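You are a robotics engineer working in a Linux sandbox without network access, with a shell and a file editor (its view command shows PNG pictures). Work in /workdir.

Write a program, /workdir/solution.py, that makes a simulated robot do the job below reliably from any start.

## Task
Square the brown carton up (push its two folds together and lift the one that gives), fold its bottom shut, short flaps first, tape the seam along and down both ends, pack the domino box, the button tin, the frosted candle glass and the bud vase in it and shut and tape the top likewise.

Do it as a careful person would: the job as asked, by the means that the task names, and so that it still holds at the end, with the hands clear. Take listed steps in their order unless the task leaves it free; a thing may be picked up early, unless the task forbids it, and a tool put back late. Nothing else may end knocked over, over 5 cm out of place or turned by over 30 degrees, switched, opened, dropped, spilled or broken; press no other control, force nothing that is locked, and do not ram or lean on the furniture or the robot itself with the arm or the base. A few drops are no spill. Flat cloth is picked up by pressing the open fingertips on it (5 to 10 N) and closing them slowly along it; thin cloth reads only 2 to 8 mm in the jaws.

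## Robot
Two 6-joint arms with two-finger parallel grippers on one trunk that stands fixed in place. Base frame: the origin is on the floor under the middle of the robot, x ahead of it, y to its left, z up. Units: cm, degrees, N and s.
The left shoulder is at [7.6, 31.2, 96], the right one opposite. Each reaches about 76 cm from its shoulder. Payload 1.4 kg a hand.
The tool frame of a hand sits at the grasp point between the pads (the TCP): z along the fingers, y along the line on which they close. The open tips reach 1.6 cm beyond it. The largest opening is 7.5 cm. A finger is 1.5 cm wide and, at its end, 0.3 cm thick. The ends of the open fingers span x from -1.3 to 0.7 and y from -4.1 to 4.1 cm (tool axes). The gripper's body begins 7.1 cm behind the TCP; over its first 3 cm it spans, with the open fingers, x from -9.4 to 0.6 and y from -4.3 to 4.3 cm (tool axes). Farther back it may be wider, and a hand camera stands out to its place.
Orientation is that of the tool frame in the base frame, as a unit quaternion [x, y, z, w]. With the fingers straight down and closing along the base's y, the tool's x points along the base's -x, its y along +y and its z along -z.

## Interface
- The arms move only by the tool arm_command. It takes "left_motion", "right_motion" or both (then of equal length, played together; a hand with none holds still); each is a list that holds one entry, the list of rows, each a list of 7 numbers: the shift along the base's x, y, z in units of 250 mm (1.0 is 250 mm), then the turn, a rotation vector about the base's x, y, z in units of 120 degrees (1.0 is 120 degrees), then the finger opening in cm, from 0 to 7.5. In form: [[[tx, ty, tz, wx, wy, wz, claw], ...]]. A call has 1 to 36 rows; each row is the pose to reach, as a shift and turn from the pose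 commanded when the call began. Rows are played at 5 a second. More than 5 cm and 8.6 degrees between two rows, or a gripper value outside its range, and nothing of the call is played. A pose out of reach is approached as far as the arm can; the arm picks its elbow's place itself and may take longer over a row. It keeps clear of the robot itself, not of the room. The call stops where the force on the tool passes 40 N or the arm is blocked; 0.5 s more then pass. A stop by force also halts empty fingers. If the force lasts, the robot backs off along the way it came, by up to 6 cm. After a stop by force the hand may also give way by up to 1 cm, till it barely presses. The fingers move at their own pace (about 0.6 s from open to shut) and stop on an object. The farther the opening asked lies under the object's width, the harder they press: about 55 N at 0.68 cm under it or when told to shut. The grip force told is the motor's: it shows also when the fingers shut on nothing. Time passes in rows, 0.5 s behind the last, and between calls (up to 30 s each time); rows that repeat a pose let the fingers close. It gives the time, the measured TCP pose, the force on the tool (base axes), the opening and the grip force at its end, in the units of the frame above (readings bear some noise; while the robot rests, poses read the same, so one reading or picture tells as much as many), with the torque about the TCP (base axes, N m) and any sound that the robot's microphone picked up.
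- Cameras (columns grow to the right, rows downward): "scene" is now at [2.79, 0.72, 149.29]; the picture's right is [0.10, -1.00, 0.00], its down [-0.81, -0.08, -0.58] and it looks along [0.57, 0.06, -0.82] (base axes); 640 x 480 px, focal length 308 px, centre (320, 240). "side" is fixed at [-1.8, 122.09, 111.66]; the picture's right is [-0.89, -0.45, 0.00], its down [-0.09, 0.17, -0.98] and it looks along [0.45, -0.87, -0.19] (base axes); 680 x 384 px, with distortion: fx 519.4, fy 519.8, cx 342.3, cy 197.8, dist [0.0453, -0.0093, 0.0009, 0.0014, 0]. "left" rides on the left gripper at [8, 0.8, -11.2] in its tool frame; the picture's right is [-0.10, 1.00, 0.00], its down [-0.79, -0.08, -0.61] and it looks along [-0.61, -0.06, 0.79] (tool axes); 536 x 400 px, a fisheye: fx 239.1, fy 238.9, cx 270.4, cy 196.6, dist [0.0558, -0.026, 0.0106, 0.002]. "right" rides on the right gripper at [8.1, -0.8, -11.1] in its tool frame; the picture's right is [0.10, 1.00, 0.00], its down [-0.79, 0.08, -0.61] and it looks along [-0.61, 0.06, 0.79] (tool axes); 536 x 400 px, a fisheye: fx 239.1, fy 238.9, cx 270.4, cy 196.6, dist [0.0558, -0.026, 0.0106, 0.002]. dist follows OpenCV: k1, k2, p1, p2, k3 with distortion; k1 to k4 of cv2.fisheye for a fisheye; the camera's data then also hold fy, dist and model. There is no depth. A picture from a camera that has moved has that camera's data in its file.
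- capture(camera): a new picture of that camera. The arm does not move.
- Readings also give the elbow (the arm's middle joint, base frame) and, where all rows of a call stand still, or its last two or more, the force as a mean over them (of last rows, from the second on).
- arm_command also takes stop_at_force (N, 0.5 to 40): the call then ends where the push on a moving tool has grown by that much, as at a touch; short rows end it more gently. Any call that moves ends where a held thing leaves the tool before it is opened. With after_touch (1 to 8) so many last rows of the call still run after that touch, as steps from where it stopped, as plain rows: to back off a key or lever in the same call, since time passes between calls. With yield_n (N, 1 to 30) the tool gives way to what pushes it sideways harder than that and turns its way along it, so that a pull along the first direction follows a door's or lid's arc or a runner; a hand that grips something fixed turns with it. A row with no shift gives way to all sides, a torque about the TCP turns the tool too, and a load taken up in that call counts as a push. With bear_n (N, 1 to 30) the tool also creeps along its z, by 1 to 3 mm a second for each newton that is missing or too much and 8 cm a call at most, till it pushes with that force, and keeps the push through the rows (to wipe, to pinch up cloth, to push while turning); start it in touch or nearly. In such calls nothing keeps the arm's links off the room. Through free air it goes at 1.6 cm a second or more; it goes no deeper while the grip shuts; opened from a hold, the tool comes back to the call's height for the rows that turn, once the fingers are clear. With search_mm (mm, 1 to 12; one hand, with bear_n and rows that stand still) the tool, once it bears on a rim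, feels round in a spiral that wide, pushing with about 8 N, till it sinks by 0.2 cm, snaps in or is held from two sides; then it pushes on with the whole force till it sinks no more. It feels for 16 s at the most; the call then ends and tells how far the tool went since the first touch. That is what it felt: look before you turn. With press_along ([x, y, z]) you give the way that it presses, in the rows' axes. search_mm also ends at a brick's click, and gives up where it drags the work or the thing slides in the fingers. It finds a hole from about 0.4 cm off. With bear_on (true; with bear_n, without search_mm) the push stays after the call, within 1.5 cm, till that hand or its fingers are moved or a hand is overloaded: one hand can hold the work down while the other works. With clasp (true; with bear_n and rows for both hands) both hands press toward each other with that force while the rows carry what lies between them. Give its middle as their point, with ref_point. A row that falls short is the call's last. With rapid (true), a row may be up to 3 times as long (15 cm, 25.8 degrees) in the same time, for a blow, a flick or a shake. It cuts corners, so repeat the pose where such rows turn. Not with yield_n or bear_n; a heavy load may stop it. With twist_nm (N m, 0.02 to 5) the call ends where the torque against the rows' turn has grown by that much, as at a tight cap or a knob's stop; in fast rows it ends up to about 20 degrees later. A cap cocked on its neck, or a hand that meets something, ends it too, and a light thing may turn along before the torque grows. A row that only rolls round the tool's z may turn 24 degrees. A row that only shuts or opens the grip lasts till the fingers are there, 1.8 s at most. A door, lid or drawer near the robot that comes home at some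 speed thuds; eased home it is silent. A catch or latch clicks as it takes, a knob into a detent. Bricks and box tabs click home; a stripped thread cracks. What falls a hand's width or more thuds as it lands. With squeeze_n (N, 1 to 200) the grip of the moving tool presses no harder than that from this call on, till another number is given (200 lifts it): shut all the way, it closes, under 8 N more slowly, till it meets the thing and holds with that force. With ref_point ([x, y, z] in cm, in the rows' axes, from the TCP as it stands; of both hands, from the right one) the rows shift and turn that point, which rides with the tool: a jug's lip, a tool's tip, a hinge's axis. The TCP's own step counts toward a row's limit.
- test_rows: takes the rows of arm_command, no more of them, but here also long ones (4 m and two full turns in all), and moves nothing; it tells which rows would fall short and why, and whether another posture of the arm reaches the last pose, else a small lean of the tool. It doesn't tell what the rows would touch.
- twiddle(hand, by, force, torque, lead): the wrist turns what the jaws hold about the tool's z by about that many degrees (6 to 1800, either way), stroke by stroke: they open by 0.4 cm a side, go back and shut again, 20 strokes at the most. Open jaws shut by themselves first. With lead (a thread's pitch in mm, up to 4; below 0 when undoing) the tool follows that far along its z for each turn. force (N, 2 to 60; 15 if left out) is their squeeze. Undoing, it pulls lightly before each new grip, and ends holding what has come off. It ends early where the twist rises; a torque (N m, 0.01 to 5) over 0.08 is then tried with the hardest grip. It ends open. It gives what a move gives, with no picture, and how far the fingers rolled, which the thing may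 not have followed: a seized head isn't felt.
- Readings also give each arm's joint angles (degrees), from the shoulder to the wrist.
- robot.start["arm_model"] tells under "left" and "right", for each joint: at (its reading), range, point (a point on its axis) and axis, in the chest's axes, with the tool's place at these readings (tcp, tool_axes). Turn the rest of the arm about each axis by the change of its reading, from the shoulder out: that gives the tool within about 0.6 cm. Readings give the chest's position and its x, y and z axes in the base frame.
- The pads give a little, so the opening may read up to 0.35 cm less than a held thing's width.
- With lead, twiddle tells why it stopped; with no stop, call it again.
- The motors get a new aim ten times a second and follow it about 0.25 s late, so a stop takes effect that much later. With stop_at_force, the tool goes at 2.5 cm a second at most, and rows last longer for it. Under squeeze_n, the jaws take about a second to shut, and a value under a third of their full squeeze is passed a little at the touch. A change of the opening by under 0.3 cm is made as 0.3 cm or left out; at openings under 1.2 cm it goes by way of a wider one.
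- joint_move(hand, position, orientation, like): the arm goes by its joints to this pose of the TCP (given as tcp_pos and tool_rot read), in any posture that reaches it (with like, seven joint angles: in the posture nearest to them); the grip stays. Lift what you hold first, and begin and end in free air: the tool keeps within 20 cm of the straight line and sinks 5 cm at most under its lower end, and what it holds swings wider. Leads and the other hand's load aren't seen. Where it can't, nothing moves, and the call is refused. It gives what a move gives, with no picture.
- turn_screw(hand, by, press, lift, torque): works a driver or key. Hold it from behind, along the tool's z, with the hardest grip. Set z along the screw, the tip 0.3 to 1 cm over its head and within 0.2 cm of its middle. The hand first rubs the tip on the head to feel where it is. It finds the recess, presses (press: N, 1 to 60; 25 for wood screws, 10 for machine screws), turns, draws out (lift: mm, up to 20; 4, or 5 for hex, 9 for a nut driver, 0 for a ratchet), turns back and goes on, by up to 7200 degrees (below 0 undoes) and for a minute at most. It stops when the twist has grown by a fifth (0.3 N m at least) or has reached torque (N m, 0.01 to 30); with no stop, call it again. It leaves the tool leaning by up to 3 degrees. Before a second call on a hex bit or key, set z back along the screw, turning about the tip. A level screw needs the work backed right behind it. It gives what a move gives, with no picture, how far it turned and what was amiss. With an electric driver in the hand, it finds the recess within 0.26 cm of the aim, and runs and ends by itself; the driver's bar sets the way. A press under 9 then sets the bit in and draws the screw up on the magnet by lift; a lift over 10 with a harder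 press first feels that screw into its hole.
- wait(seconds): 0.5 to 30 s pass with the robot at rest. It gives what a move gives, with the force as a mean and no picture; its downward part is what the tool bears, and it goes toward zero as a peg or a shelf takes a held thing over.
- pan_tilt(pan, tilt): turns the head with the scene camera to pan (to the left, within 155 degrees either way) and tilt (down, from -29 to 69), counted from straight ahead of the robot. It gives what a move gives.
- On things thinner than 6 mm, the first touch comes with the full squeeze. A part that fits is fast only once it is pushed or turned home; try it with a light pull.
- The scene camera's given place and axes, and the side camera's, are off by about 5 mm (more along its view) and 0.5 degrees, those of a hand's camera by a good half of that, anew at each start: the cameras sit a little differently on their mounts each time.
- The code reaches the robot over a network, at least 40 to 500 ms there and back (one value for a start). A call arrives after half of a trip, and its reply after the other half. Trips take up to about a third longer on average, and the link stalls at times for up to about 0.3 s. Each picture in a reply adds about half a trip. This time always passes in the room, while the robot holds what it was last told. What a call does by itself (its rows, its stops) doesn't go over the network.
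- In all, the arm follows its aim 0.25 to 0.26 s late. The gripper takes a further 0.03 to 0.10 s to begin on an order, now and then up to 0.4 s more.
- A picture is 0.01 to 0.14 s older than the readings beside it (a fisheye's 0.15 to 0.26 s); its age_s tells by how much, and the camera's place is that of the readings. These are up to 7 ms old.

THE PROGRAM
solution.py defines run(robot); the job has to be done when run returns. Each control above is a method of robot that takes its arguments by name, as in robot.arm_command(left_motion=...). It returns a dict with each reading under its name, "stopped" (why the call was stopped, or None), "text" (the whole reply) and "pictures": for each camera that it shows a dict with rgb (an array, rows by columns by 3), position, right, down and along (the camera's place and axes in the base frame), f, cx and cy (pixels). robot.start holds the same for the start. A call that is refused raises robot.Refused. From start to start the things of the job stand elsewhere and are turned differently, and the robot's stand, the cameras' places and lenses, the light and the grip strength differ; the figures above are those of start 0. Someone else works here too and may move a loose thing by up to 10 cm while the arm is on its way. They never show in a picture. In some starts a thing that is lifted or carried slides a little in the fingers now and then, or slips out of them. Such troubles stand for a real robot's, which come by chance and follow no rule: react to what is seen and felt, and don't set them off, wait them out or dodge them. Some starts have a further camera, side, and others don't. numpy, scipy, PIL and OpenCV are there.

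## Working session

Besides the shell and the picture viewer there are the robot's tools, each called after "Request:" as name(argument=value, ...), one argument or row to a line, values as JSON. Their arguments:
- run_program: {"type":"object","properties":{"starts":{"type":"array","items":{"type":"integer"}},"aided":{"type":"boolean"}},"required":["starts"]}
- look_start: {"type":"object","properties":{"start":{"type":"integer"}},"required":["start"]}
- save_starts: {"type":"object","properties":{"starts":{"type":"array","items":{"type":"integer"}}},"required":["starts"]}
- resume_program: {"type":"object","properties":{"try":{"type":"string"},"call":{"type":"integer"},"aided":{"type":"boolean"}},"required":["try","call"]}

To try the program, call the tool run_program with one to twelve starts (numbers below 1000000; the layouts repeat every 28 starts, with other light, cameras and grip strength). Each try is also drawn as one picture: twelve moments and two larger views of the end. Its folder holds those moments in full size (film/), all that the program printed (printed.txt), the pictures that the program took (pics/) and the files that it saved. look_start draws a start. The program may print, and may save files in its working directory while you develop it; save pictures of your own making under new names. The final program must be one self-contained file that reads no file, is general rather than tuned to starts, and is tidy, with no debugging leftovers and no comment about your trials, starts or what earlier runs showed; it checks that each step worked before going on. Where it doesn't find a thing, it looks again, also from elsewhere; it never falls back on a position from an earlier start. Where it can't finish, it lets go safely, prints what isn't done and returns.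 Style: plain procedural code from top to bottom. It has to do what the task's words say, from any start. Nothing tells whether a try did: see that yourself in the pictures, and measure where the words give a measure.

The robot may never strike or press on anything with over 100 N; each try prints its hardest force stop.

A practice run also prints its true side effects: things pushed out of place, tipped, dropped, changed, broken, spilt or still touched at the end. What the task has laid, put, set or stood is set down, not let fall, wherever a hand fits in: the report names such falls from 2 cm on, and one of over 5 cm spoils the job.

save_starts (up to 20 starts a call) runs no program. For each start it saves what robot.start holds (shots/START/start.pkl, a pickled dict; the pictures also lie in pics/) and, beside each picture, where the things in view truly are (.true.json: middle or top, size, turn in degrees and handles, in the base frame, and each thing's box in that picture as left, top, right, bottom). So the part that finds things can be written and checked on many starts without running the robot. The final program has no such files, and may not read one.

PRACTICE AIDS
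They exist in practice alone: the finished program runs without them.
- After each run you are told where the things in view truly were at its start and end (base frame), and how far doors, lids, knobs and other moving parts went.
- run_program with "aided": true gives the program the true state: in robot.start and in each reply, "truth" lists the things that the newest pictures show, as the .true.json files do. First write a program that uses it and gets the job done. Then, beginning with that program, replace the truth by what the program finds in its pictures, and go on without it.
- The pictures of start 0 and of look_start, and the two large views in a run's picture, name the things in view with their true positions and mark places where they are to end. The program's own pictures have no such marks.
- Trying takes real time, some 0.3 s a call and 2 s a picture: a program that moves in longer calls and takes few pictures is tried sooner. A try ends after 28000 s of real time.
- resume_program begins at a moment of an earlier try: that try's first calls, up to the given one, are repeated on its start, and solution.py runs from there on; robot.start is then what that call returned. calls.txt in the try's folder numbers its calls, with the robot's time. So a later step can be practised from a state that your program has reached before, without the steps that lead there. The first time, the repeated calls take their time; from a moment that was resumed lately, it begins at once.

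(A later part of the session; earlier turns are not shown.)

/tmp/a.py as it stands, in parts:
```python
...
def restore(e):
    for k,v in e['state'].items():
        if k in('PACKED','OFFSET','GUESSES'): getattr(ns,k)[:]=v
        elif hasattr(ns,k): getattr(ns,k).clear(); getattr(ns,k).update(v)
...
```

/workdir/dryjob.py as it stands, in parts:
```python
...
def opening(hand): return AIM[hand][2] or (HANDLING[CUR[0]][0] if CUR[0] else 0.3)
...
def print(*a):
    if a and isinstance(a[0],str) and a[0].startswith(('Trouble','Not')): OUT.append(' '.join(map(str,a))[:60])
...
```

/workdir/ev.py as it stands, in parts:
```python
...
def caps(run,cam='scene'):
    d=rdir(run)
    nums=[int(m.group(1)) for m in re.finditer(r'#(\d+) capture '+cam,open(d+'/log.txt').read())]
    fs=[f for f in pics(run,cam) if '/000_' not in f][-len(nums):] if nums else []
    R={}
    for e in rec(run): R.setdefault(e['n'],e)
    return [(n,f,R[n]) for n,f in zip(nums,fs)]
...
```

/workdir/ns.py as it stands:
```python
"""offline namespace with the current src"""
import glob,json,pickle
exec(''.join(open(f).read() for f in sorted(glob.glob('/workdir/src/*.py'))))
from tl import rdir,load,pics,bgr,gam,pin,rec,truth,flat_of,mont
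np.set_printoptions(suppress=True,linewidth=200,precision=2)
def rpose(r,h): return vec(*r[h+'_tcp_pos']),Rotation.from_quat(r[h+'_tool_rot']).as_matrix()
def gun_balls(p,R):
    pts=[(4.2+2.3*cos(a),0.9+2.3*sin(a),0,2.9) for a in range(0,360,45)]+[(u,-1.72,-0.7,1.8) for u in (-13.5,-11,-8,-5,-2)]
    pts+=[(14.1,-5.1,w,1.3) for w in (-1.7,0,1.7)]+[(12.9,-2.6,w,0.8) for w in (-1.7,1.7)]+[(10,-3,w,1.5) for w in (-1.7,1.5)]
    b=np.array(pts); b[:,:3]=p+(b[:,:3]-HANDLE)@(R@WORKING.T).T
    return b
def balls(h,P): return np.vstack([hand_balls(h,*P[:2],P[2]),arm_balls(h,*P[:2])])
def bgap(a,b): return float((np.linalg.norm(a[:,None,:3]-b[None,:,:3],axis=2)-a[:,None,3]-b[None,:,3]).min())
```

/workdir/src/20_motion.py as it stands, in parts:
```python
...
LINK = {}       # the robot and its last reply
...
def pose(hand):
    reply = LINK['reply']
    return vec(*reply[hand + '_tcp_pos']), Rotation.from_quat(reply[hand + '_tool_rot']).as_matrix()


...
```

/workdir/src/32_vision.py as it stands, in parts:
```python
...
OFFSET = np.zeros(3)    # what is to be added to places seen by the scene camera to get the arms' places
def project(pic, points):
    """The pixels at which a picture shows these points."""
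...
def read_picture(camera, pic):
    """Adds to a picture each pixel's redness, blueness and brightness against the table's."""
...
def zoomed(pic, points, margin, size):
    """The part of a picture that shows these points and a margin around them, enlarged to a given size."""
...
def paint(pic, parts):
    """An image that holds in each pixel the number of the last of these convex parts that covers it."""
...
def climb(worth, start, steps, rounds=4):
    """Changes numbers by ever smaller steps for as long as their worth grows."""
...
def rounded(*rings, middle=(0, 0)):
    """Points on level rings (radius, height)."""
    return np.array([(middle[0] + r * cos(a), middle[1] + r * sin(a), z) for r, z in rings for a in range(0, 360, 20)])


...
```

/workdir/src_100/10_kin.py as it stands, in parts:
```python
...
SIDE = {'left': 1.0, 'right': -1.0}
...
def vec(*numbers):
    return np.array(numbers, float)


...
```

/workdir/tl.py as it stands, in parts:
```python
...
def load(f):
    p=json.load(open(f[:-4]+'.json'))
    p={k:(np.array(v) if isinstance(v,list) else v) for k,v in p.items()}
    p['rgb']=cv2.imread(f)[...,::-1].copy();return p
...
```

```bash
cd /workdir && cat src/60_job.py; cat t.py; cat dev/main.py; cat build.py
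```

```text
# ---------------------------------------------------------------- the job

def choose_places():
    """Places for the work on the carton: within both arms' reach, on the table, and clear of the shakers."""
    (ahead, beside), flat, nearest = WORLD['tall shaker'][0][:2], CARTON['mid'], EDGES['near']
    folding = vec(max(42.0, nearest + 9.5), min(-3.5, beside - 21))
    PLACES.update(flat=vec(np.clip(flat[0], max(43.5, nearest + 11.5), np.clip(nearest + 28, 45, 48)), beside - 34.5, TABLE),
                  folding=folding, packing=vec(max(43.0, folding[0]), folding[1]))
    for end, least, across in (('bottom', 46.0, min(0.0, beside - np.interp(ahead, (33, 39), (30.5, 20)))), ('top', nearest + 13, min(2.0, beside - 20))):
        PLACES[end] = (vec(max(least, 6 + np.sqrt(49 ** 2 - (across + 30) ** 2)), across), 76 + across)


def ready_place():
    """A place for the gun: turned so that the wrist can take the working grip, and as far right as the wall allows."""
    ahead = max(32.0, EDGES['near'] + 12)
    for aside, turn in itertools.product(np.arange(6, 20, 0.5), range(10, 60, 2)):
        place = (vec(ahead, EDGES['right'] + aside, 0) - rot(Z, turn) @ HANDLE, turn)
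        poses = [gun_grasp(place, *hold) for hold in ((HANDLE, WORKING), (BUTT, DOWN))]
        if min(ease('right', p + 2 * Z, R, [side_wall()]) for p, R in poses) > 2.2:
            return place
    raise Trouble('there is no place for the tape gun')


def work_zones():
    """Blocks on the table that the carton and the hands are going to sweep."""
    start, turn, goal = vec(*CARTON['mid'][:2], TABLE), CARTON['turn'], PLACES['flat']
    zones = [(start + f * (goal - start), rot(Z, (1 - f) * turn), vec(12.6, 18.7, 5)) for f in np.arange(1, 7) / 6]
    return zones + [(goal + 3.5 * X, np.eye(3), vec(8, 29, 5)), (vec(45.5, PLACES['folding'][1] + 1, TABLE), np.eye(3), vec(13, 17.5, 5))]


# Each of the following steps looks first. It tells that its work is done, or else it does the next part of it.

def survey():
    rest('left', 'right')
    call('pan_tilt', pan=0, tilt=55)
    look_for('carton', 'tape gun', 'tall shaker')
    choose_places(); print(PLACES)
    calibrate()
    EDGES.clear()
    look_for('carton', 'tape gun', *THINGS)
    PLACES['gun ready'] = ready_place(); print(PLACES['gun ready'])
    return True


def move_gun(place):
    """Lays the tape gun where it can be taken in the working grip, or back where it came from."""
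    look_for('tape gun')
    middle, turn = found = WORLD['tape gun']
    to = PLACES.get(place, found)
    if np.linalg.norm(middle[:2] - to[0][:2]) < 3 and abs(wrap(turn - to[1])) < 12:
        return True
    take('right', 'tape gun', *gun_grasp(found, BUTT, DOWN))
    PLACES.setdefault('gun home', found)
    move(right=shifted('right', 4 * Z), speed=6)
    release('right', *gun_grasp(to, BUTT, DOWN))
    WORLD['tape gun'] = to
    rest('right')


def make_room():
    """Takes the things out of the way, as far as that can be done."""
    see_carton()
    look()
    zones = work_zones()
    in_the_way = [name for name in THINGS if min(gap_to_block(footprint(name), *zone) for zone in zones) < 1]
    return not (any(shift(name, zones) for name in in_the_way) or any(free_up(name, zones) for name in in_the_way))


def place_flat():
    mid, _ = see_carton()
    off, turn = PLACES['flat'][:2] - mid[:2], wrap(CARTON['turn'])
    if -2.5 < off[0] < 1.5 and abs(off[1]) < 1.5 and abs(turn) < 6:
        return True
    part = min(1.0, 38 / max(abs(turn), 1))
    to = vec(*(mid[:2] + part * off), TABLE)
    expect(mid=to, turn=turn * (1 - part))
    drag(vec(*mid[:2], TABLE), to, -part * turn)
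    rest('left', 'right')


def prepare(name):
    """While the carton is still flat: puts a thing where it can be taken for packing, as far as that can be done."""
    look_for(name)
    return packing_holds(name, later=True) or not (shift(name, work_zones(), handy_only=True) or free_up(name, work_zones()))


def open_carton(widths):
    """Squares the flat carton up, stands it bottom up, and folds the first short flap, which keeps it square."""
    mid, A = see_carton()
    shear, goal = CARTON['shear'], vec(*PLACES['folding'], TABLE + 12.6)
    across = 7.67 * rot(Z, shear) @ X
    if CARTON['stance'] is STANDING:
        if abs(shear) < 15 and CARTON['flaps'][2] > 55:
            return True
        take_far_flap(mid + A @ across + 5.1 * Z, A, goal + across + 5.1 * Z)
    elif shear > -70 and np.abs(mid - PLACES['flat'])[:2].max() < 7 and abs(wrap(CARTON['turn'])) < 20:
        expect(stance=STANDING, mid=goal, turn=0.0)
        stand_up(mid + A @ (LYING @ across - 5.1 * X), A, goal + across + 5.1 * Z)
    else:
        if place_flat():
            expect(mid=mid + 2 * A[:, 1], shear=-55.0)
            square_up(vec(*mid[:2], TABLE), A, next(widths))
            rest('left', 'right')
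        return False
    expect(mid=goal, turn=0.0, shear=-5.0)
    if shear < -20:
        bend_walls(goal, shear); mark('bent')
    expect(shear=-2.0, flaps=[0, 0, 75, 0])
    fold_first(goal, CARTON['flaps'][2])
    rest('left', 'right')


def in_place(mid, A, place, turn, slack):
    """Tells whether the standing carton is at a place; if not, it is brought there."""
    if np.linalg.norm(mid[:2] - place) < slack and abs(wrap(CARTON['turn'] - turn)) < 3 * slack:
        return True
    expect(mid=place, turn=turn)
    turn_carton(mid, A, vec(*place, mid[2]), rot(Z, turn))
    rest('left')
    return False


def shut_short_flaps():
    """Folds the short flaps in. At the top, things are under the left one, so a long flap has to keep it down."""
    mid, A = see_carton()
    (far, near, left, right), top = CARTON['flaps'], CARTON['shut']
    if min(left, right) > 70:
        return True
    if not in_place(mid, A, PLACES['packing' if top else 'folding'], 0.0, 4.5):
        return False
    if left < 25:
        expect(flaps=[far, near, 50, right])
        fold('left', mid, A, Y)
    elif right < 25:
        expect(flaps=[far, near, left, 50])
        fold('right', mid, A, -Y, 30)
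    elif right < 70 or not top:
        expect(flaps=[far, near, 55 if top else 87, 87])
        crease_down(mid, A, left=97 if top else 152, right=152)
    else:
        expect(flaps=[28, near, 86, 86])
        catch_short(mid, A)
    rest('left', 'right')


def shut_long_flaps():
    mid, A = see_carton()
    flaps, top = list(CARTON['flaps']), CARTON['shut']
    if min(flaps[:2]) > 36:
        return True
    if flaps[1] < 20 and not in_place(mid, A, *PLACES['top' if top else 'bottom'], 2.5):
        return False
    side = next(side for side in ((0, 1) if top else (1, 0)) if flaps[side] <= 36)
    flaps[side] = 49
    expect(flaps=flaps)
    fold(('left', 'right')[side], mid, A, (X, -X)[side])
    rest('left', 'right')


def seal(strokes):
    """Tapes the flaps shut. A stroke that leaves a gap is made once more."""
    mid, A = see_carton()
    if strokes and min(CARTON['flaps']) > 70:
        missing = tape_missing(mid, A)
        if missing < 1 or len(strokes) > 1:
            return True
    look_for('tape gun')
    take('right', 'tape gun', *gun_grasp(WORLD['tape gun'], HANDLE, WORKING))
    expect(flaps=[90, 90, 90, 90])
    tape(mid, A)
    strokes.append(mid)
    set_down('right', *TAKEN['right'])
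    rest('left', 'right')


def turn_over():
    mid, A = see_carton()
    if CARTON['stance'] is ON_END:
        expect(stance=STANDING, mid=PLACES['packing'], turn=0.0)
        set_upright(mid + 11.17 * Z - 4.7 * A[:, 0], A, PLACES['packing'])
    elif not CARTON['shut']:
        expect(stance=ON_END, shut=True, mid=PLACES['folding'] + vec(2, 2.5), turn=CARTON['turn'] - 90, flaps=[0, 0, 0, 0])
        tip_over(mid, A, PLACES['folding'] + vec(2, 2.5))
    else:
        return in_place(mid, A, PLACES['packing'], 0.0, 3.5)
    rest('left', 'right')


def pack(name):
    mid, A = see_carton()
    if name in PACKED or not in_place(mid, A, PLACES['packing'], 0.0, 4.5):
        return name in PACKED
    look_for(name)
    holds = packing_holds(name)
    print('pack hold', holds[:1])
    if holds:
        _, hand, hold = holds[0]
        take(hand, name, *grasp_pose(name, WORLD[name], hold))
        rise(hand, 0)
        put_in(hand, name, mid, A)
        rest(hand)
    elif not (shift(name, []) or free_up(name, [])):
        raise Trouble(f'there is no way to take hold of the {name}')


def insist(tries, step, *arguments):
    """Repeats a step till it finds its work done, and tells whether it did. After a mishap the hands let go first."""
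    mishap = False
    for number in range(tries + 1):
        try:
            if mishap:
                withdraw()
            mishap = False
            if number < tries and step(*arguments):
                return True
        except Trouble as trouble:
            print('Trouble:', trouble)
            mishap = True
    return False


def run(robot):
    dev_begin(robot)
    widths = itertools.cycle(((0.4, 1.3), (0.4, 1.05), (0.4, 1.55), (0.0, 1.3), (0.7, 1.3)))
    work = [('finding the things', 3, survey),
            ('laying the tape gun ready', 6, move_gun, 'gun ready'),
            ('making room', 12, make_room),
            ('sliding the flat carton into place', 8, place_flat),
            *[(f'laying the {name} ready', 6, prepare, name) for name in THINGS],
            ('making room', 6, make_room),
            ('squaring the carton up', 14, open_carton, widths),
            ('folding the short bottom flaps', 8, shut_short_flaps),
            ('folding the long bottom flaps', 8, shut_long_flaps),
            ('taping the bottom', 6, seal, []),
            ('turning the carton over', 8, turn_over),
            *[(f'packing the {name}', 9, pack, name) for name in THINGS],
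            ('folding the short top flaps', 10, shut_short_flaps),
            ('folding the long top flaps', 8, shut_long_flaps),
            ('taping the top', 6, seal, [])]
    while work and insist(*work[0][1:]):
        del work[0]
    undone = [task[0] for task in work]
    if not insist(6, move_gun, 'gun home'):
        undone.append('putting the tape gun back')
    print('Not done: ' + ', '.join(undone) if undone else 'The carton is packed and taped shut.')
from fitset import *
import glob
ims=[]
for d in sorted(glob.glob('runs/09[7-9]*')+glob.glob('runs/10*')):
    run=os.path.basename(d); L=open(d+'/log.txt').read()
    m=re.search(r'#(\d+) capture scene\ncalibrate',L)
    if not m: continue
    n,f,e=[c for c in caps(run) if c[0]==int(m.group(1))][0]; restore(e); OFFSET[:]=0; LINK['reply']=e['r']
    raw=load(f); pic=read_picture('scene',raw)
    rawerr=re.search(r'vase (\[.*?\]).*gun (\[.*?\])',L)
    F=[finger_astray(pic,h) for h in SIDE]
    print(run,'new',*['%s %.2f'%(o.round(1),s) for o,s in F],'raw err',*(rawerr.groups() if rawerr else []))
    if run[:3] in('102',) or run=='101_start3':
      for hand,(off,_) in zip(SIDE,F):
        p,R=rpose(e['r'],hand); g=e['r'][hand+'_gripper_width']; side=-np.sign(R[0,1])
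        edge = ((0.6, 1.6, 0.3), (-0.8, 1.6, 0.3), (-2.3, 0, 0.75), (-7.0, -4.8, 2.0), (0.6, -4.8, 2.0))
        Fg = p +vec(*off,0)+ np.array([(x, side * (g / 2 + y), z) for x, z, thick in edge for y in (0, thick)]) @ R.T
        c=project(pic,p[None])[0]+(0,8); h=26; k=220/2/h
        a=cv2.warpAffine(gam(bgr(raw['rgb']),0.6),np.column_stack([np.eye(2),h-c])*k,(220,220),flags=cv2.INTER_CUBIC)
        cv2.polylines(a,[cv2.convexHull(((project(pic,Fg)-c+h)*k).astype(np.int32))],True,(0,255,255),1)
        ims.append(a)
cv2.imwrite('v/a.png',np.hstack(ims))
for n,f,e in caps('102_start30'):
    if n in (230,297,546):
        restore(e); CARTON.update(GUESSES[-1]); pic=read_picture('scene',load(f)); s=carton_numbers(); s[4:]=90
        w,sh,b=fit_carton(pic,s); T=e['truth']; m=(vec(*T['brown carton']['centre'])+T['brown carton back wall']['centre'])/2
        print(n,'before',s[:3],'fit',b,'%.2f'%sh,'true',m[:2],bearing(vec(*T['brown carton back wall']['centre'])-m)%180)


run = guarded(run)
"""build.py main.py [run call]: solution.py = src + hooks + dev overrides + main; build.py final: src alone."""
import sys, glob, pickle, base64, os
src = ''.join(open(f).read() for f in sorted(glob.glob('/workdir/src/*.py')))
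if sys.argv[1] != 'final':
    res = None
    if len(sys.argv) > 2:
        d = '/workdir/runs/' + sys.argv[2]
        d = d if os.path.isdir(d) else sorted(glob.glob(d + '*'))[0]
        f = open(d + '/rec.pkl', 'rb'); hit = None
        while True:
            try: e = pickle.load(f)
            except EOFError: break
            if e['n'] == int(sys.argv[3]): hit = e
        assert hit, 'no such call'
        res = base64.b64encode(pickle.dumps({k: hit[k] for k in ('n', 'aim', 'truth', 'state') if k in hit})).decode()
    src += open('/workdir/dev/hooks.py').read() + '\nRESUME = %r\n' % res + ''.join(open(f).read() for f in os.environ.get('EXTRA', '').split()) + open(sys.argv[1]).read()
open('/workdir/solution.py', 'w').write(src)
compile(src, 'solution.py', 'exec')
```

```bash
cd /workdir && cat dev/hooks.py; cat ed.py; cat ev.py | head -80; cat dryjob.py
```

```text
# ================================================================ development hooks (not in the final program)
import json, pickle, traceback
np.set_printoptions(suppress=True, linewidth=250, precision=1)
DEV = {'n': 0, 'truth': {}, 'fresh': {}}
_log = open('log.txt', 'w')
_print = print


def print(*a):
    _log.write(' '.join(('%.1f' % x) if isinstance(x, (float, np.floating)) else str(x) for x in a) + '\n')
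    _log.flush()


def _note(r):
    if r.get('truth') is not None:
        DEV['fresh'] = {t['name']: t for t in r['truth']}
        DEV['truth'].update(DEV['fresh'])


_STATE = ('AIM', 'SENT', 'HEADING', 'LAG', 'WORLD', 'LOAD', 'EDGES', 'CARTON', 'PLACES', 'PACKED', 'GREEN', 'OFFSET', 'SIZE', 'TRIED', 'TAKEN', 'GUESSES', 'STEP')
STEP = {'done': 0, 'at': 0}
_call = call


def _keep():
    with open('rec.pkl', 'ab') as f:
        pickle.dump({'n': DEV['n'], 'aim': AIM, 'r': {k: v for k, v in LINK['reply'].items() if k != 'pictures'}, 'truth': DEV['truth'], 'fresh': list(DEV['fresh']),
                     'state': {k: globals()[k] for k in _STATE if k in globals()}}, f)


def call(name, **kw):
    r = _call(name, **kw)
    DEV['n'] += 1
    _note(r)
    if name == 'arm_command':
        s = '#%d t=%.0f' % (DEV['n'], r['time'])
        for h in SIDE:
            if h + '_motion' in kw:
                p, R = pose(h)
                s += ' | %s %s e%s r%s F%s g%.2f' % (h[0].upper(), p, p - AIM[h][0], rotvec(R @ AIM[h][1].T).round(0), felt(h).round(0), opening(h))
        extra = [l[:150] for l in r['text'].split('\n') if not l.startswith(('left_', 'right_', 'time', 'chest', 'head', 'left joints', 'right joints', 'stop'))]
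        print(s, (r['stopped'] or '')[:90], extra or '')
    else:
        print('#%d %s %s' % (DEV['n'], name, kw.get('camera', '')))
        _keep()
    return r


_move = move


def move(*a, **kw):
    try:
        return _move(*a, **kw)
    finally:
        _keep()


def mark(tag):
    print('MARK', tag, DEV['n'], 't=%.0f' % LINK['reply']['time'])
    _keep()


def angles(tag=''):
    T = DEV['fresh']
    if not T:
        return
    f = lambda n: '%.0f' % T['brown carton ' + n]['now'] if 'brown carton ' + n in T else '-'
    w = [('%.1f' % (T[n]['now'] if 'back' not in n else 180 - T[n]['now'])) for n in T if 'wall' in n][:1]
    b = true_box() if 'brown carton' in T and 'brown carton back wall' in T else None
    if not w:
        return
    print('   ', tag, 'wall', *w, 'bot', *[f(s + ' bottom flap') for s in ('front', 'back', 'left', 'right')], *(['top'] + [f(s + ' top flap') for s in ('front', 'back', 'left', 'right')] if CARTON.get('shut') else []),
          *([b[0], b[1]] if b else []))


def true_box(near=0):
    T = DEV['truth']
    if 'brown carton back wall' not in T or 'brown carton' not in T:
        return None
    a, b = vec(*T['brown carton']['centre']), vec(*T['brown carton back wall']['centre'])
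    return (a + b) / 2, near + wrap(bearing(b - a) - near, 180)


def tell(*names):
    for n, t in sorted(DEV['truth'].items()):
        if any(k in n + '$' for k in names):
            print('   ', n, *[('%s=%s' % (k[0], t[k])) for k in ('centre', 'yaw', 'tilt', 'now') if k in t])


def snap(camera):
    return call('capture', camera=camera)['pictures'][camera]


def dev_begin(robot):
    begin(robot)
    _note(robot.start)
    if RESUME:
        import base64
        e = pickle.loads(base64.b64decode(RESUME))
        DEV['n'] = e['n']
        DEV['truth'] = {**e['truth'], **DEV['truth']}
        if 'state' in e:
            for k, v in e['state'].items():
                if k in ('PACKED', 'OFFSET', 'GUESSES'):
                    globals()[k][:] = v
                elif k in globals():
                    globals()[k].update(v)
        STEP['at'] = 0
        for c in [CARTON] + GUESSES:
            if c:
                c['stance'] = next(s for s in (LYING, STANDING, ON_END) if np.allclose(s, c['stance']))
        for h in SIDE:
            LOAD[h] = LOAD[h] if LOAD[h][0] else EMPTY


def wall(n):
    return vec(*DEV['truth']['brown carton' + n]['centre'])


def body():
    T = DEV['truth']
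    if not all('brown carton' + n in T for n in ('', ' back wall', ' left wall', ' right wall')):
        return
    m = (wall('') + wall(' back wall')) / 2
    y = unit(wall(' back wall') - wall(''))
    fresh = [n for n in ('left', 'right') if 'brown carton %s wall' % n in DEV['fresh']]
    x = unit(m - wall(' left wall')) if 'right' not in fresh else unit(wall(' right wall') - m)
    print('    body', m, 'long', x.round(2).tolist(), 'across', y.round(2).tolist())


def roll_log(step, at, trim, words):
    print('ROLL', np.round(step, 1), '->', at, 'trim', trim, [t[7:] for t in words.split('\n') if 'heard' in t] or '')


def true_gun():
    t = DEV['truth']['red tape gun']
    return vec(*t['centre']), t['yaw']


def true_aside(mid, A):
    """How far the roller has to go across to be truly over the seam (from the gun's true centre and tilt)."""
    if not DEV['truth']:
        return 0.0
    t = DEV['truth']['red tape gun']
    p, R = pose('right')
    centre = p - R @ WORKING.T @ HANDLE
    m = true_box(bearing(A[:, 0]))[0]
    off = (vec(*t['centre']) - centre) @ A[:, 0]
    lean = 90 - t['tilt']
    print('    gun', t, 'centre off', off, 'box off', (m - mid) @ A[:, 0], 'read w', (A.T @ R @ WORKING.T[:, 2]).round(3).tolist())
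    return 0.0


_look = look


def look():
    shown = _look()
    T, out = DEV['fresh'], []
    for n in list(THINGS) + ['tall shaker', 'short shaker', 'tape gun']:
        t = T.get(n) or T.get('red ' + n)
        if n not in PACKED:
            e = '?' if not t or n not in WORLD else '%s%s' % ((WORLD[n][0][:2] - vec(*t['centre'][:2])).round(1).tolist(), '' if is_round(n) else ' %.0f' % wrap(WORLD[n][1] - t['yaw'], 360 if 'gun' in n else 180))
            out.append('%s%s %s' % (n.split()[0 if 'shaker' in n else -1], '' if n in shown else ' UNSEEN', e))
    print('    look', '; '.join(out))
    return shown


_see_carton = see_carton
_fit_carton = fit_carton


def fit_carton(*a, **k):
    r = _fit_carton(*a, **k)
    DEV.setdefault('fits', []).append(r)
    return r


def see_carton():
    DEV['fits'] = []
    try:
        return _see_carton()
    finally:
        b = carton_error()
        print('    see', *['%.0f/%.2f' % f[:2] for f in DEV['fits'][:3]], '(%d)' % len(DEV['fits']), vec(*CARTON['mid']), 'turn', CARTON['turn'], 'shear', CARTON['shear'], 'flaps', np.round(CARTON['flaps']).tolist(),
              *(['ERR', *b] if b else []))
        if b:
            angles()


def carton_error():
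    P = np.array([t['centre'] for n, t in DEV['fresh'].items() if 'carton' in n and 'inside' not in n])
    if len(P) < 3:
        return None
    M = carton_panels(carton_numbers())[0].mean(1)
    Q = M[np.linalg.norm(P[:, None] - M, axis=2).argmin(1)]
    p, q = (P - P.mean(0))[:, :2], (Q - Q.mean(0))[:, :2]
    return (Q - P).mean(0), np.degrees(np.arctan2((p[:, 0] * q[:, 1] - p[:, 1] * q[:, 0]).sum(), (p * q).sum())), 'max', np.linalg.norm(Q - P, axis=1).max()


_insist = insist


def insist(tries, step, *a):
    STEP['at'] += 1
    if STEP['at'] <= STEP['done']:
        return True
    if STEP['at'] > DEV.get('last', 99):
        raise SystemError('stop')
    def logged(*a):
        mark('%d %s %s' % (STEP['at'], step.__name__, a[0] if a and isinstance(a[0], str) else ''))
        try:
            return step(*a)
        except Trouble as t:
            _print('%s t=%.0f: %s' % (step.__name__, LINK['reply']['time'], str(t)[:70]))
            print('IN', ' '.join('%s:%d' % (f.name, f.lineno) for f in traceback.extract_tb(t.__traceback__)[1:-2]))
            raise
    ok = _insist(tries, logged, *a)
    if ok:
        STEP['done'] = STEP['at']
    else:
        _print('GAVE UP', step.__name__)
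    return ok


def guarded(job):
    def run(robot):
        try:
            job(robot)
        except Exception:
            print(traceback.format_exc())
            _print(traceback.format_exc().split('\n')[-2][-150:])
        finally:
            print('END', DEV['n'], 't=%.0f' % LINK['reply']['time'])
    return run
import re
def sub(path, old, new, count=1):
    path='/workdir/src/'+path if not path.startswith('/') else path
    s=open(path).read()
    assert old in s, (path, old[:60])
    open(path,'w').write(s.replace(old,new,count))
def subfn(path, name, new):
    path='/workdir/src/'+path if not path.startswith('/') else path
    s=open(path).read()
    m=re.search(r'^def %s\(.*?(?=^def |^# -----|^[A-Z_]+ = |\Z)'%name, s, re.S|re.M)
    assert m, name
    last=m.end()==len(s)
    s=s[:m.start()]+(new.strip('\n')+'\n\n\n' if new else '')+s[m.end():]
    open(path,'w').write(s.rstrip('\n')+'\n')
import ns,re; from ns import *
def caps(run,cam='scene'):
    d=rdir(run)
    nums=[int(m.group(1)) for m in re.finditer(r'#(\d+) capture '+cam,open(d+'/log.txt').read())]
    fs=[f for f in pics(run,cam) if '/000_' not in f][-len(nums):] if nums else []
    R={}
    for e in rec(run): R.setdefault(e['n'],e)
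    return [(n,f,R[n]) for n,f in zip(nums,fs)]
def draw(raw,p,best,size=300):
    P=carton_panels(best)[0]; q=project(p,P.reshape(-1,3)); c=(q.min(0)+q.max(0))/2; h=max(np.ptp(q,axis=0))/2+14; k=size/2/h
    a=cv2.warpAffine(gam(bgr(raw['rgb']),0.75),np.column_stack([np.eye(2),h-c])*k,(size,size),flags=cv2.INTER_CUBIC)
    m=P.mean(1); v=dict(p,tints=a,f=p['f']*k,cx=(p['cx']-c[0]+h)*k,cy=(p['cy']-c[1]+h)*k)
    lab=paint(v,P[np.argsort(m[:,2]-np.linalg.norm(m-p['position'],axis=1))])
    a[:-1,:-1][(lab[1:,:-1]!=lab[:-1,:-1])|(lab[:-1,1:]!=lab[:-1,:-1])]=(255,0,0)
    return a
def restore(e):
    for k,v in e['state'].items():
        if k in('PACKED','OFFSET','GUESSES'): getattr(ns,k)[:]=v
        elif hasattr(ns,k): getattr(ns,k).clear(); getattr(ns,k).update(v)
    for c in [CARTON]+GUESSES:
        if c: c['stance']=next(s for s in (LYING,STANDING,ON_END) if np.allclose(s,c['stance']))
exec(open('/workdir/dry.py').read())
import time
OUT=[]; EDG={}
def dev_begin(r): pass
def call(*a,**k): pass
def look(): pass
def look_for(*a): EDGES.update(EDG)
def calibrate(): pass
def seen_aside(*a): return 0*Z
def grip(hand,w,f=30):
    AIM[hand]=(*AIM[hand][:2],w); return max(w,0.3)
def opening(hand): return AIM[hand][2] or (HANDLING[CUR[0]][0] if CUR[0] else 0.3)
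def tape_missing(*a): return 0
def withdraw(): OUT.append('WITHDRAW')
def print(*a):
    if a and isinstance(a[0],str) and a[0].startswith(('Trouble','Not')): OUT.append(' '.join(map(str,a))[:60])
import pickle; LEAF=pickle.load(open('/workdir/leaf.pkl','rb'))
def see_carton():
    CARTON.update(GUESSES[-1] if GUESSES else {}); GUESSES.clear(); st=CARTON['stance']
    z=TABLE+(0.4 if abs(CARTON['shear'])>80 else 7.6 if st is LYING else 11.35 if st is ON_END else 5.2 if CARTON['shut'] else 12.6)
    CARTON['mid']=vec(*CARTON['mid'][:2],z)
    WORLD['carton']=(CARTON['mid'],CARTON['turn']); SIZE['carton']=(25.2,37.4,1.0) if abs(CARTON['shear'])>80 else (15.7,22.7,17.8)
    return CARTON['mid'],rot(Z,CARTON['turn'])
def picture(c): return None
def fit_carton(pic,start,steps): return (start[3]>-80)*1.0,start
def roller_astray(*a): return 0.0
def tips(h): return AIM[h][0]
CUR=[None]
def wrapf(n):
    f=globals()[n]
    def g(*a,**k):
        OUT.append(n[:2]+':'+CUR[0][:4] if n=='set_down' else 'draw:'+a[0][:4] if n=='draw_nearer' else 'drag')
        return f(*a,**k)
    globals()[n]=g
for n in ('set_down','draw_nearer','drag'): wrapf(n)
_take=take
def take(hand,name,p,R):
    CUR[0]=name; return _take(hand,name,p,R)
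_move=move
def move(*a,**k):
    n=len(TRACK); r=_move(*a,**k)
    fs=inspect.stack(0)
    for i in range(n,len(TRACK)):
        t=list(TRACK[i]); t[0]=[f.function for f in fs[1:6]]; t[5]=[fs[1].lineno]; t.append(CUR[0]); TRACK[i]=t
    return r
def audit():
    o={}
    def put(k,v,t):
        k=(k,[f for f in t[0] if f not in('go','squeeze','grip','rise','pinch')][0])
        if v<o.get(k,(99,))[0]: o[k]=(v,t[5][0])
    for t in TRACK[::1]:
        tag,A,dev,W,held,line,cur=t
        B={h:allballs(h,A[h]) for h in SIDE}
        gunwork=any(f in tag for f in('move_gun','seal')) or held
        if held and 'tape' in tag: B['right']=np.vstack([B['right'],gun_balls(*A['right'][:2])])
        b=np.vstack(list(B.values())); low=b[b[:,2]-b[:,3]<96]
        if dev>17 and 'put_in' not in tag or dev>20: put('dev',-dev,t)
        if min(room(h,*A[h][:2]) for h in SIDE)<1: put('room',min(room(h,*A[h][:2]) for h in SIDE),t)
        if len(low):
          for n,(m,yw) in W.items():
            if n==cur and any(f in tag for f in('take','set_down','put_in','rise','release')) or 'draw_nearer' in tag and n in('button tin','domino box'): continue
            if n=='carton' and (not any(f in tag for f in('pack','seal')) or 'put_in' in tag or 'tape' in tag): continue
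            if n=='tape gun':
                if not gunwork: put(n,bgap(low,gun_lying((m,yw))),t)
            elif n=='leaflet': put(n,gap_to_block(low,*block_of(n)),t)
            else: put(n,gap_to_block(low,vec(*m[:2],TABLE+SIZE[n][2]/2),rot(Z,yw),vec(*SIZE[n])/2),t)
        if np.linalg.norm(A['left'][0]-A['right'][0])<45: put('arms',bgap(B['left'],B['right'])+1.2,t)
        put('wall',(b[:,1]-b[:,3]).min()-EDGES['right']+4,t)
        put('trunk',min(gap_to_trunk(hand_balls(h,*A[h])) for h in SIDE)+1.9,t)
    return ['%s/%s@%d %.1f'%(k[0][:9],k[1],l,v) for k,(v,l) in o.items() if v<1.5]
def setup(s):
    T=truth(s); c,yaw=flat_of(s)
    sh=T.get('tall shaker',{}).get('centre') or list(vec(*T['short shaker']['centre'])+(4,-14,0))
    d,e=round((sh[0]-31.5)/5)*5,round((sh[1]-26)/5)*5
    table(d,e); EDG.update(EDGES); reset(); OUT.clear()
    WORLD['leaflet']=LEAF[s]; PACKED.clear(); PLACES.clear(); TRIED.clear()
    for n in THINGS: WORLD[n]=(vec(*T[n]['centre']),0 if is_round(n) else T[n]['yaw'])
    A=rot(Z,yaw+90)
    CARTON.clear(); CARTON.update(mid=c-7.5*A[:,1],turn=yaw+90,shear=-FLAT,stance=LYING,shut=False,flaps=[0,0,0,0]); see_carton()
    return d,e
if __name__=='__main__':
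  for s in map(int,sys.argv[1:]):
    de=setup(s); t=time.time()
    try: run(None); r='ok'
    except Trouble as x: r=str(x)
    _print(s,de,r,'%.0fs'%(time.time()-t),*[o for o in OUT if o!='se:tape'],'|',', '.join(audit()),flush=True)
```

```bash
cd /workdir && cat > t.py <<'EOF'
from fitset import *
import glob
def fa(pic, hand):
    p, R = pose(hand)
    side, half = -np.sign(R[0, 1]), opening(hand) / 2
    edge = ((0.6, 1.6, 0.3), (-0.8, 1.6, 0.3), (-2.3, 0, 0.75), (-7.0, -4.8, 2.0), (0.6, -4.8, 2.0))
    finger = p + np.array([(x, side * (half + y), z) for x, z, thick in edge for y in (0, thick)]) @ R.T
    window = p + R @ vec(0, side * half, 1.6) + rounded((2.4, 0))
    view = zoomed(pic, window, 3, 200)
    dark = np.clip((view['tints'][..., 1] - 0.03) * 15, -1, 1) * (view['tints'][..., 2] < 0.5)
    def worth(off):
        near, inside = (paint(view, [part + vec(*off, 0)]) > 0 for part in (window, finger))
        return (dark[near & inside].sum() - np.maximum(dark, 0)[near & ~inside].sum()) / (near & inside).sum()
    return max((climb(worth, start, vec(0.5, 0.5)) for start in itertools.product((-1.2, 0, 1.2), (-1, 0, 1))), key=lambda found: found[1]), view, dark
ims=[];ims2=[]
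for d in sorted(glob.glob('runs/09[7-9]*')+glob.glob('runs/10*')):
    run=os.path.basename(d); L=open(d+'/log.txt').read()
    m=re.search(r'#(\d+) capture scene\ncalibrate',L)
    if not m: continue
    n,f,e=[c for c in caps(run) if c[0]==int(m.group(1))][0]; restore(e); OFFSET[:]=0; LINK['reply']=e['r']
    raw=load(f); pic=read_picture('scene',raw)
    rawerr=re.search(r'vase (\[.*?\]).*gun (\[.*?\])',L)
    G=[fa(pic,h) for h in SIDE]; F=[g[0] for g in G]
    print(run,'new',*['%s %.2f'%(o.round(1),s) for o,s in F],'raw err',*(rawerr.groups() if rawerr else []))
    if run[:3] in('102',) or run=='101_start3':
      for hand,((off,_),view,dark) in zip(SIDE,G):
        p,R=rpose(e['r'],hand); g=e['r'][hand+'_gripper_width']; side=-np.sign(R[0,1])
        edge = ((0.6, 1.6, 0.3), (-0.8, 1.6, 0.3), (-2.3, 0, 0.75), (-7.0, -4.8, 2.0), (0.6, -4.8, 2.0))
        Fg = p +vec(*off,0)+ np.array([(x, side * (g / 2 + y), z) for x, z, thick in edge for y in (0, thick)]) @ R.T
        c=project(pic,p[None])[0]+(0,8); h=26; k=220/2/h
        a=cv2.warpAffine(gam(bgr(raw['rgb']),0.6),np.column_stack([np.eye(2),h-c])*k,(220,220),flags=cv2.INTER_CUBIC)
        cv2.polylines(a,[cv2.convexHull(((project(pic,Fg)-c+h)*k).astype(np.int32))],True,(0,255,255),1)
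        ims.append(a)
        b=cv2.cvtColor(((dark+1)*127).astype(np.uint8),cv2.COLOR_GRAY2BGR)
        cv2.polylines(b,[cv2.convexHull((project(view,Fg)).astype(np.int32))],True,(0,255,255),1)
        ims2.append(cv2.resize(b,(220,220)))
cv2.imwrite('v/a.png',np.vstack([np.hstack(ims),np.hstack(ims2)]))
EOF
./py t.py
```

```text
097_start0 new [1.  0.8] 0.91 [ 0.3 -1.5] 0.90 raw err [-0.1, 0.2] [-0.2, 0.8]
097_start3 new [1.1 1.2] 0.84 [ 0.6 -0.8] 0.88 raw err [-0.0, 0.1] [-0.1, 0.2]
097_start30 new [2.1 0.2] 0.84 [ 2.1 -2.8] 0.72 raw err [1.6, -1.0] [1.3, -0.7]
097_start5 new [0.6 0.9] 0.80 [ 0.8 -3.1] 0.75 raw err [-0.4, -0.9] [-0.5, -0.9]
098_start3 new [1.  1.2] 0.90 [ 0.6 -0.9] 0.83 raw err [0.0, 0.1] [-0.1, 0.1]
098_start30 new [2.3 0.1] 0.92 [ 2.  -2.2] 0.81 raw err [1.8, -1.1] [1.3, -0.7]
098_start5 new [1.  0.7] 0.82 [ 0.7 -3.1] 0.69 raw err [-0.4, -0.9] [-0.5, -0.9]
098_start58 new [0.8 0.9] 0.92 [ 0.4 -1.6] 0.88 raw err [-0.4, -0.1] [-0.4, -0.0]
099_start30 new [2.3 0.1] 0.75 [ 1.9 -2.2] 0.76 raw err [1.8, -1.1] [1.3, -0.7]
099_start58 new [0.8 0.9] 0.90 [ 0.3 -1.4] 0.86 raw err [-0.4, -0.1] [-0.4, -0.0]
099_start86 new [2.  0.5] 0.82 [ 1.1 -1.9] 0.72 raw err [0.3, -0.5] [0.0, 0.0]
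100_start3 new [0.9 1.2] 0.88 [ 0.6 -0.8] 0.87 raw err [-0.0, 0.1] [-0.1, 0.2]
100_start30 new [2.2 0.2] 0.84 [ 1.9 -2.1] 0.89 raw err [1.8, -1.1] [1.3, -0.7]
100_start5 new [1.  0.8] 0.82 [ 0.9 -1.9] 0.64 raw err [-0.4, -0.9] [-0.5, -0.9]
100_start58 new [0.9 1.1] 0.86 [ 0.4 -1.5] 0.83 raw err [-0.4, -0.1] [-0.4, -0.0]
101_start3 new [1.1 1.2] 0.88 [ 0.6 -0.8] 0.86 raw err [0.0, 0.1] [-0.1, 0.1]
101_start30 new [2.4 0.1] 0.85 [ 1.9 -2.1] 0.82 raw err [1.6, -1.0] [1.3, -0.7]
101_start5 new [1.  0.8] 0.82 [ 0.9 -1.9] 0.64 raw err [-0.4, -0.9] [-0.5, -0.9]
102_start30 new [2.4 0.2] 0.80 [ 1.9 -2. ] 0.90 raw err [1.6, -1.0] [1.3, -0.7]
102_start5 new [0.9 0.8] 0.82 [ 3.4 -1. ] 0.69 raw err [-0.4, -0.9] [-0.5, -0.8]
```

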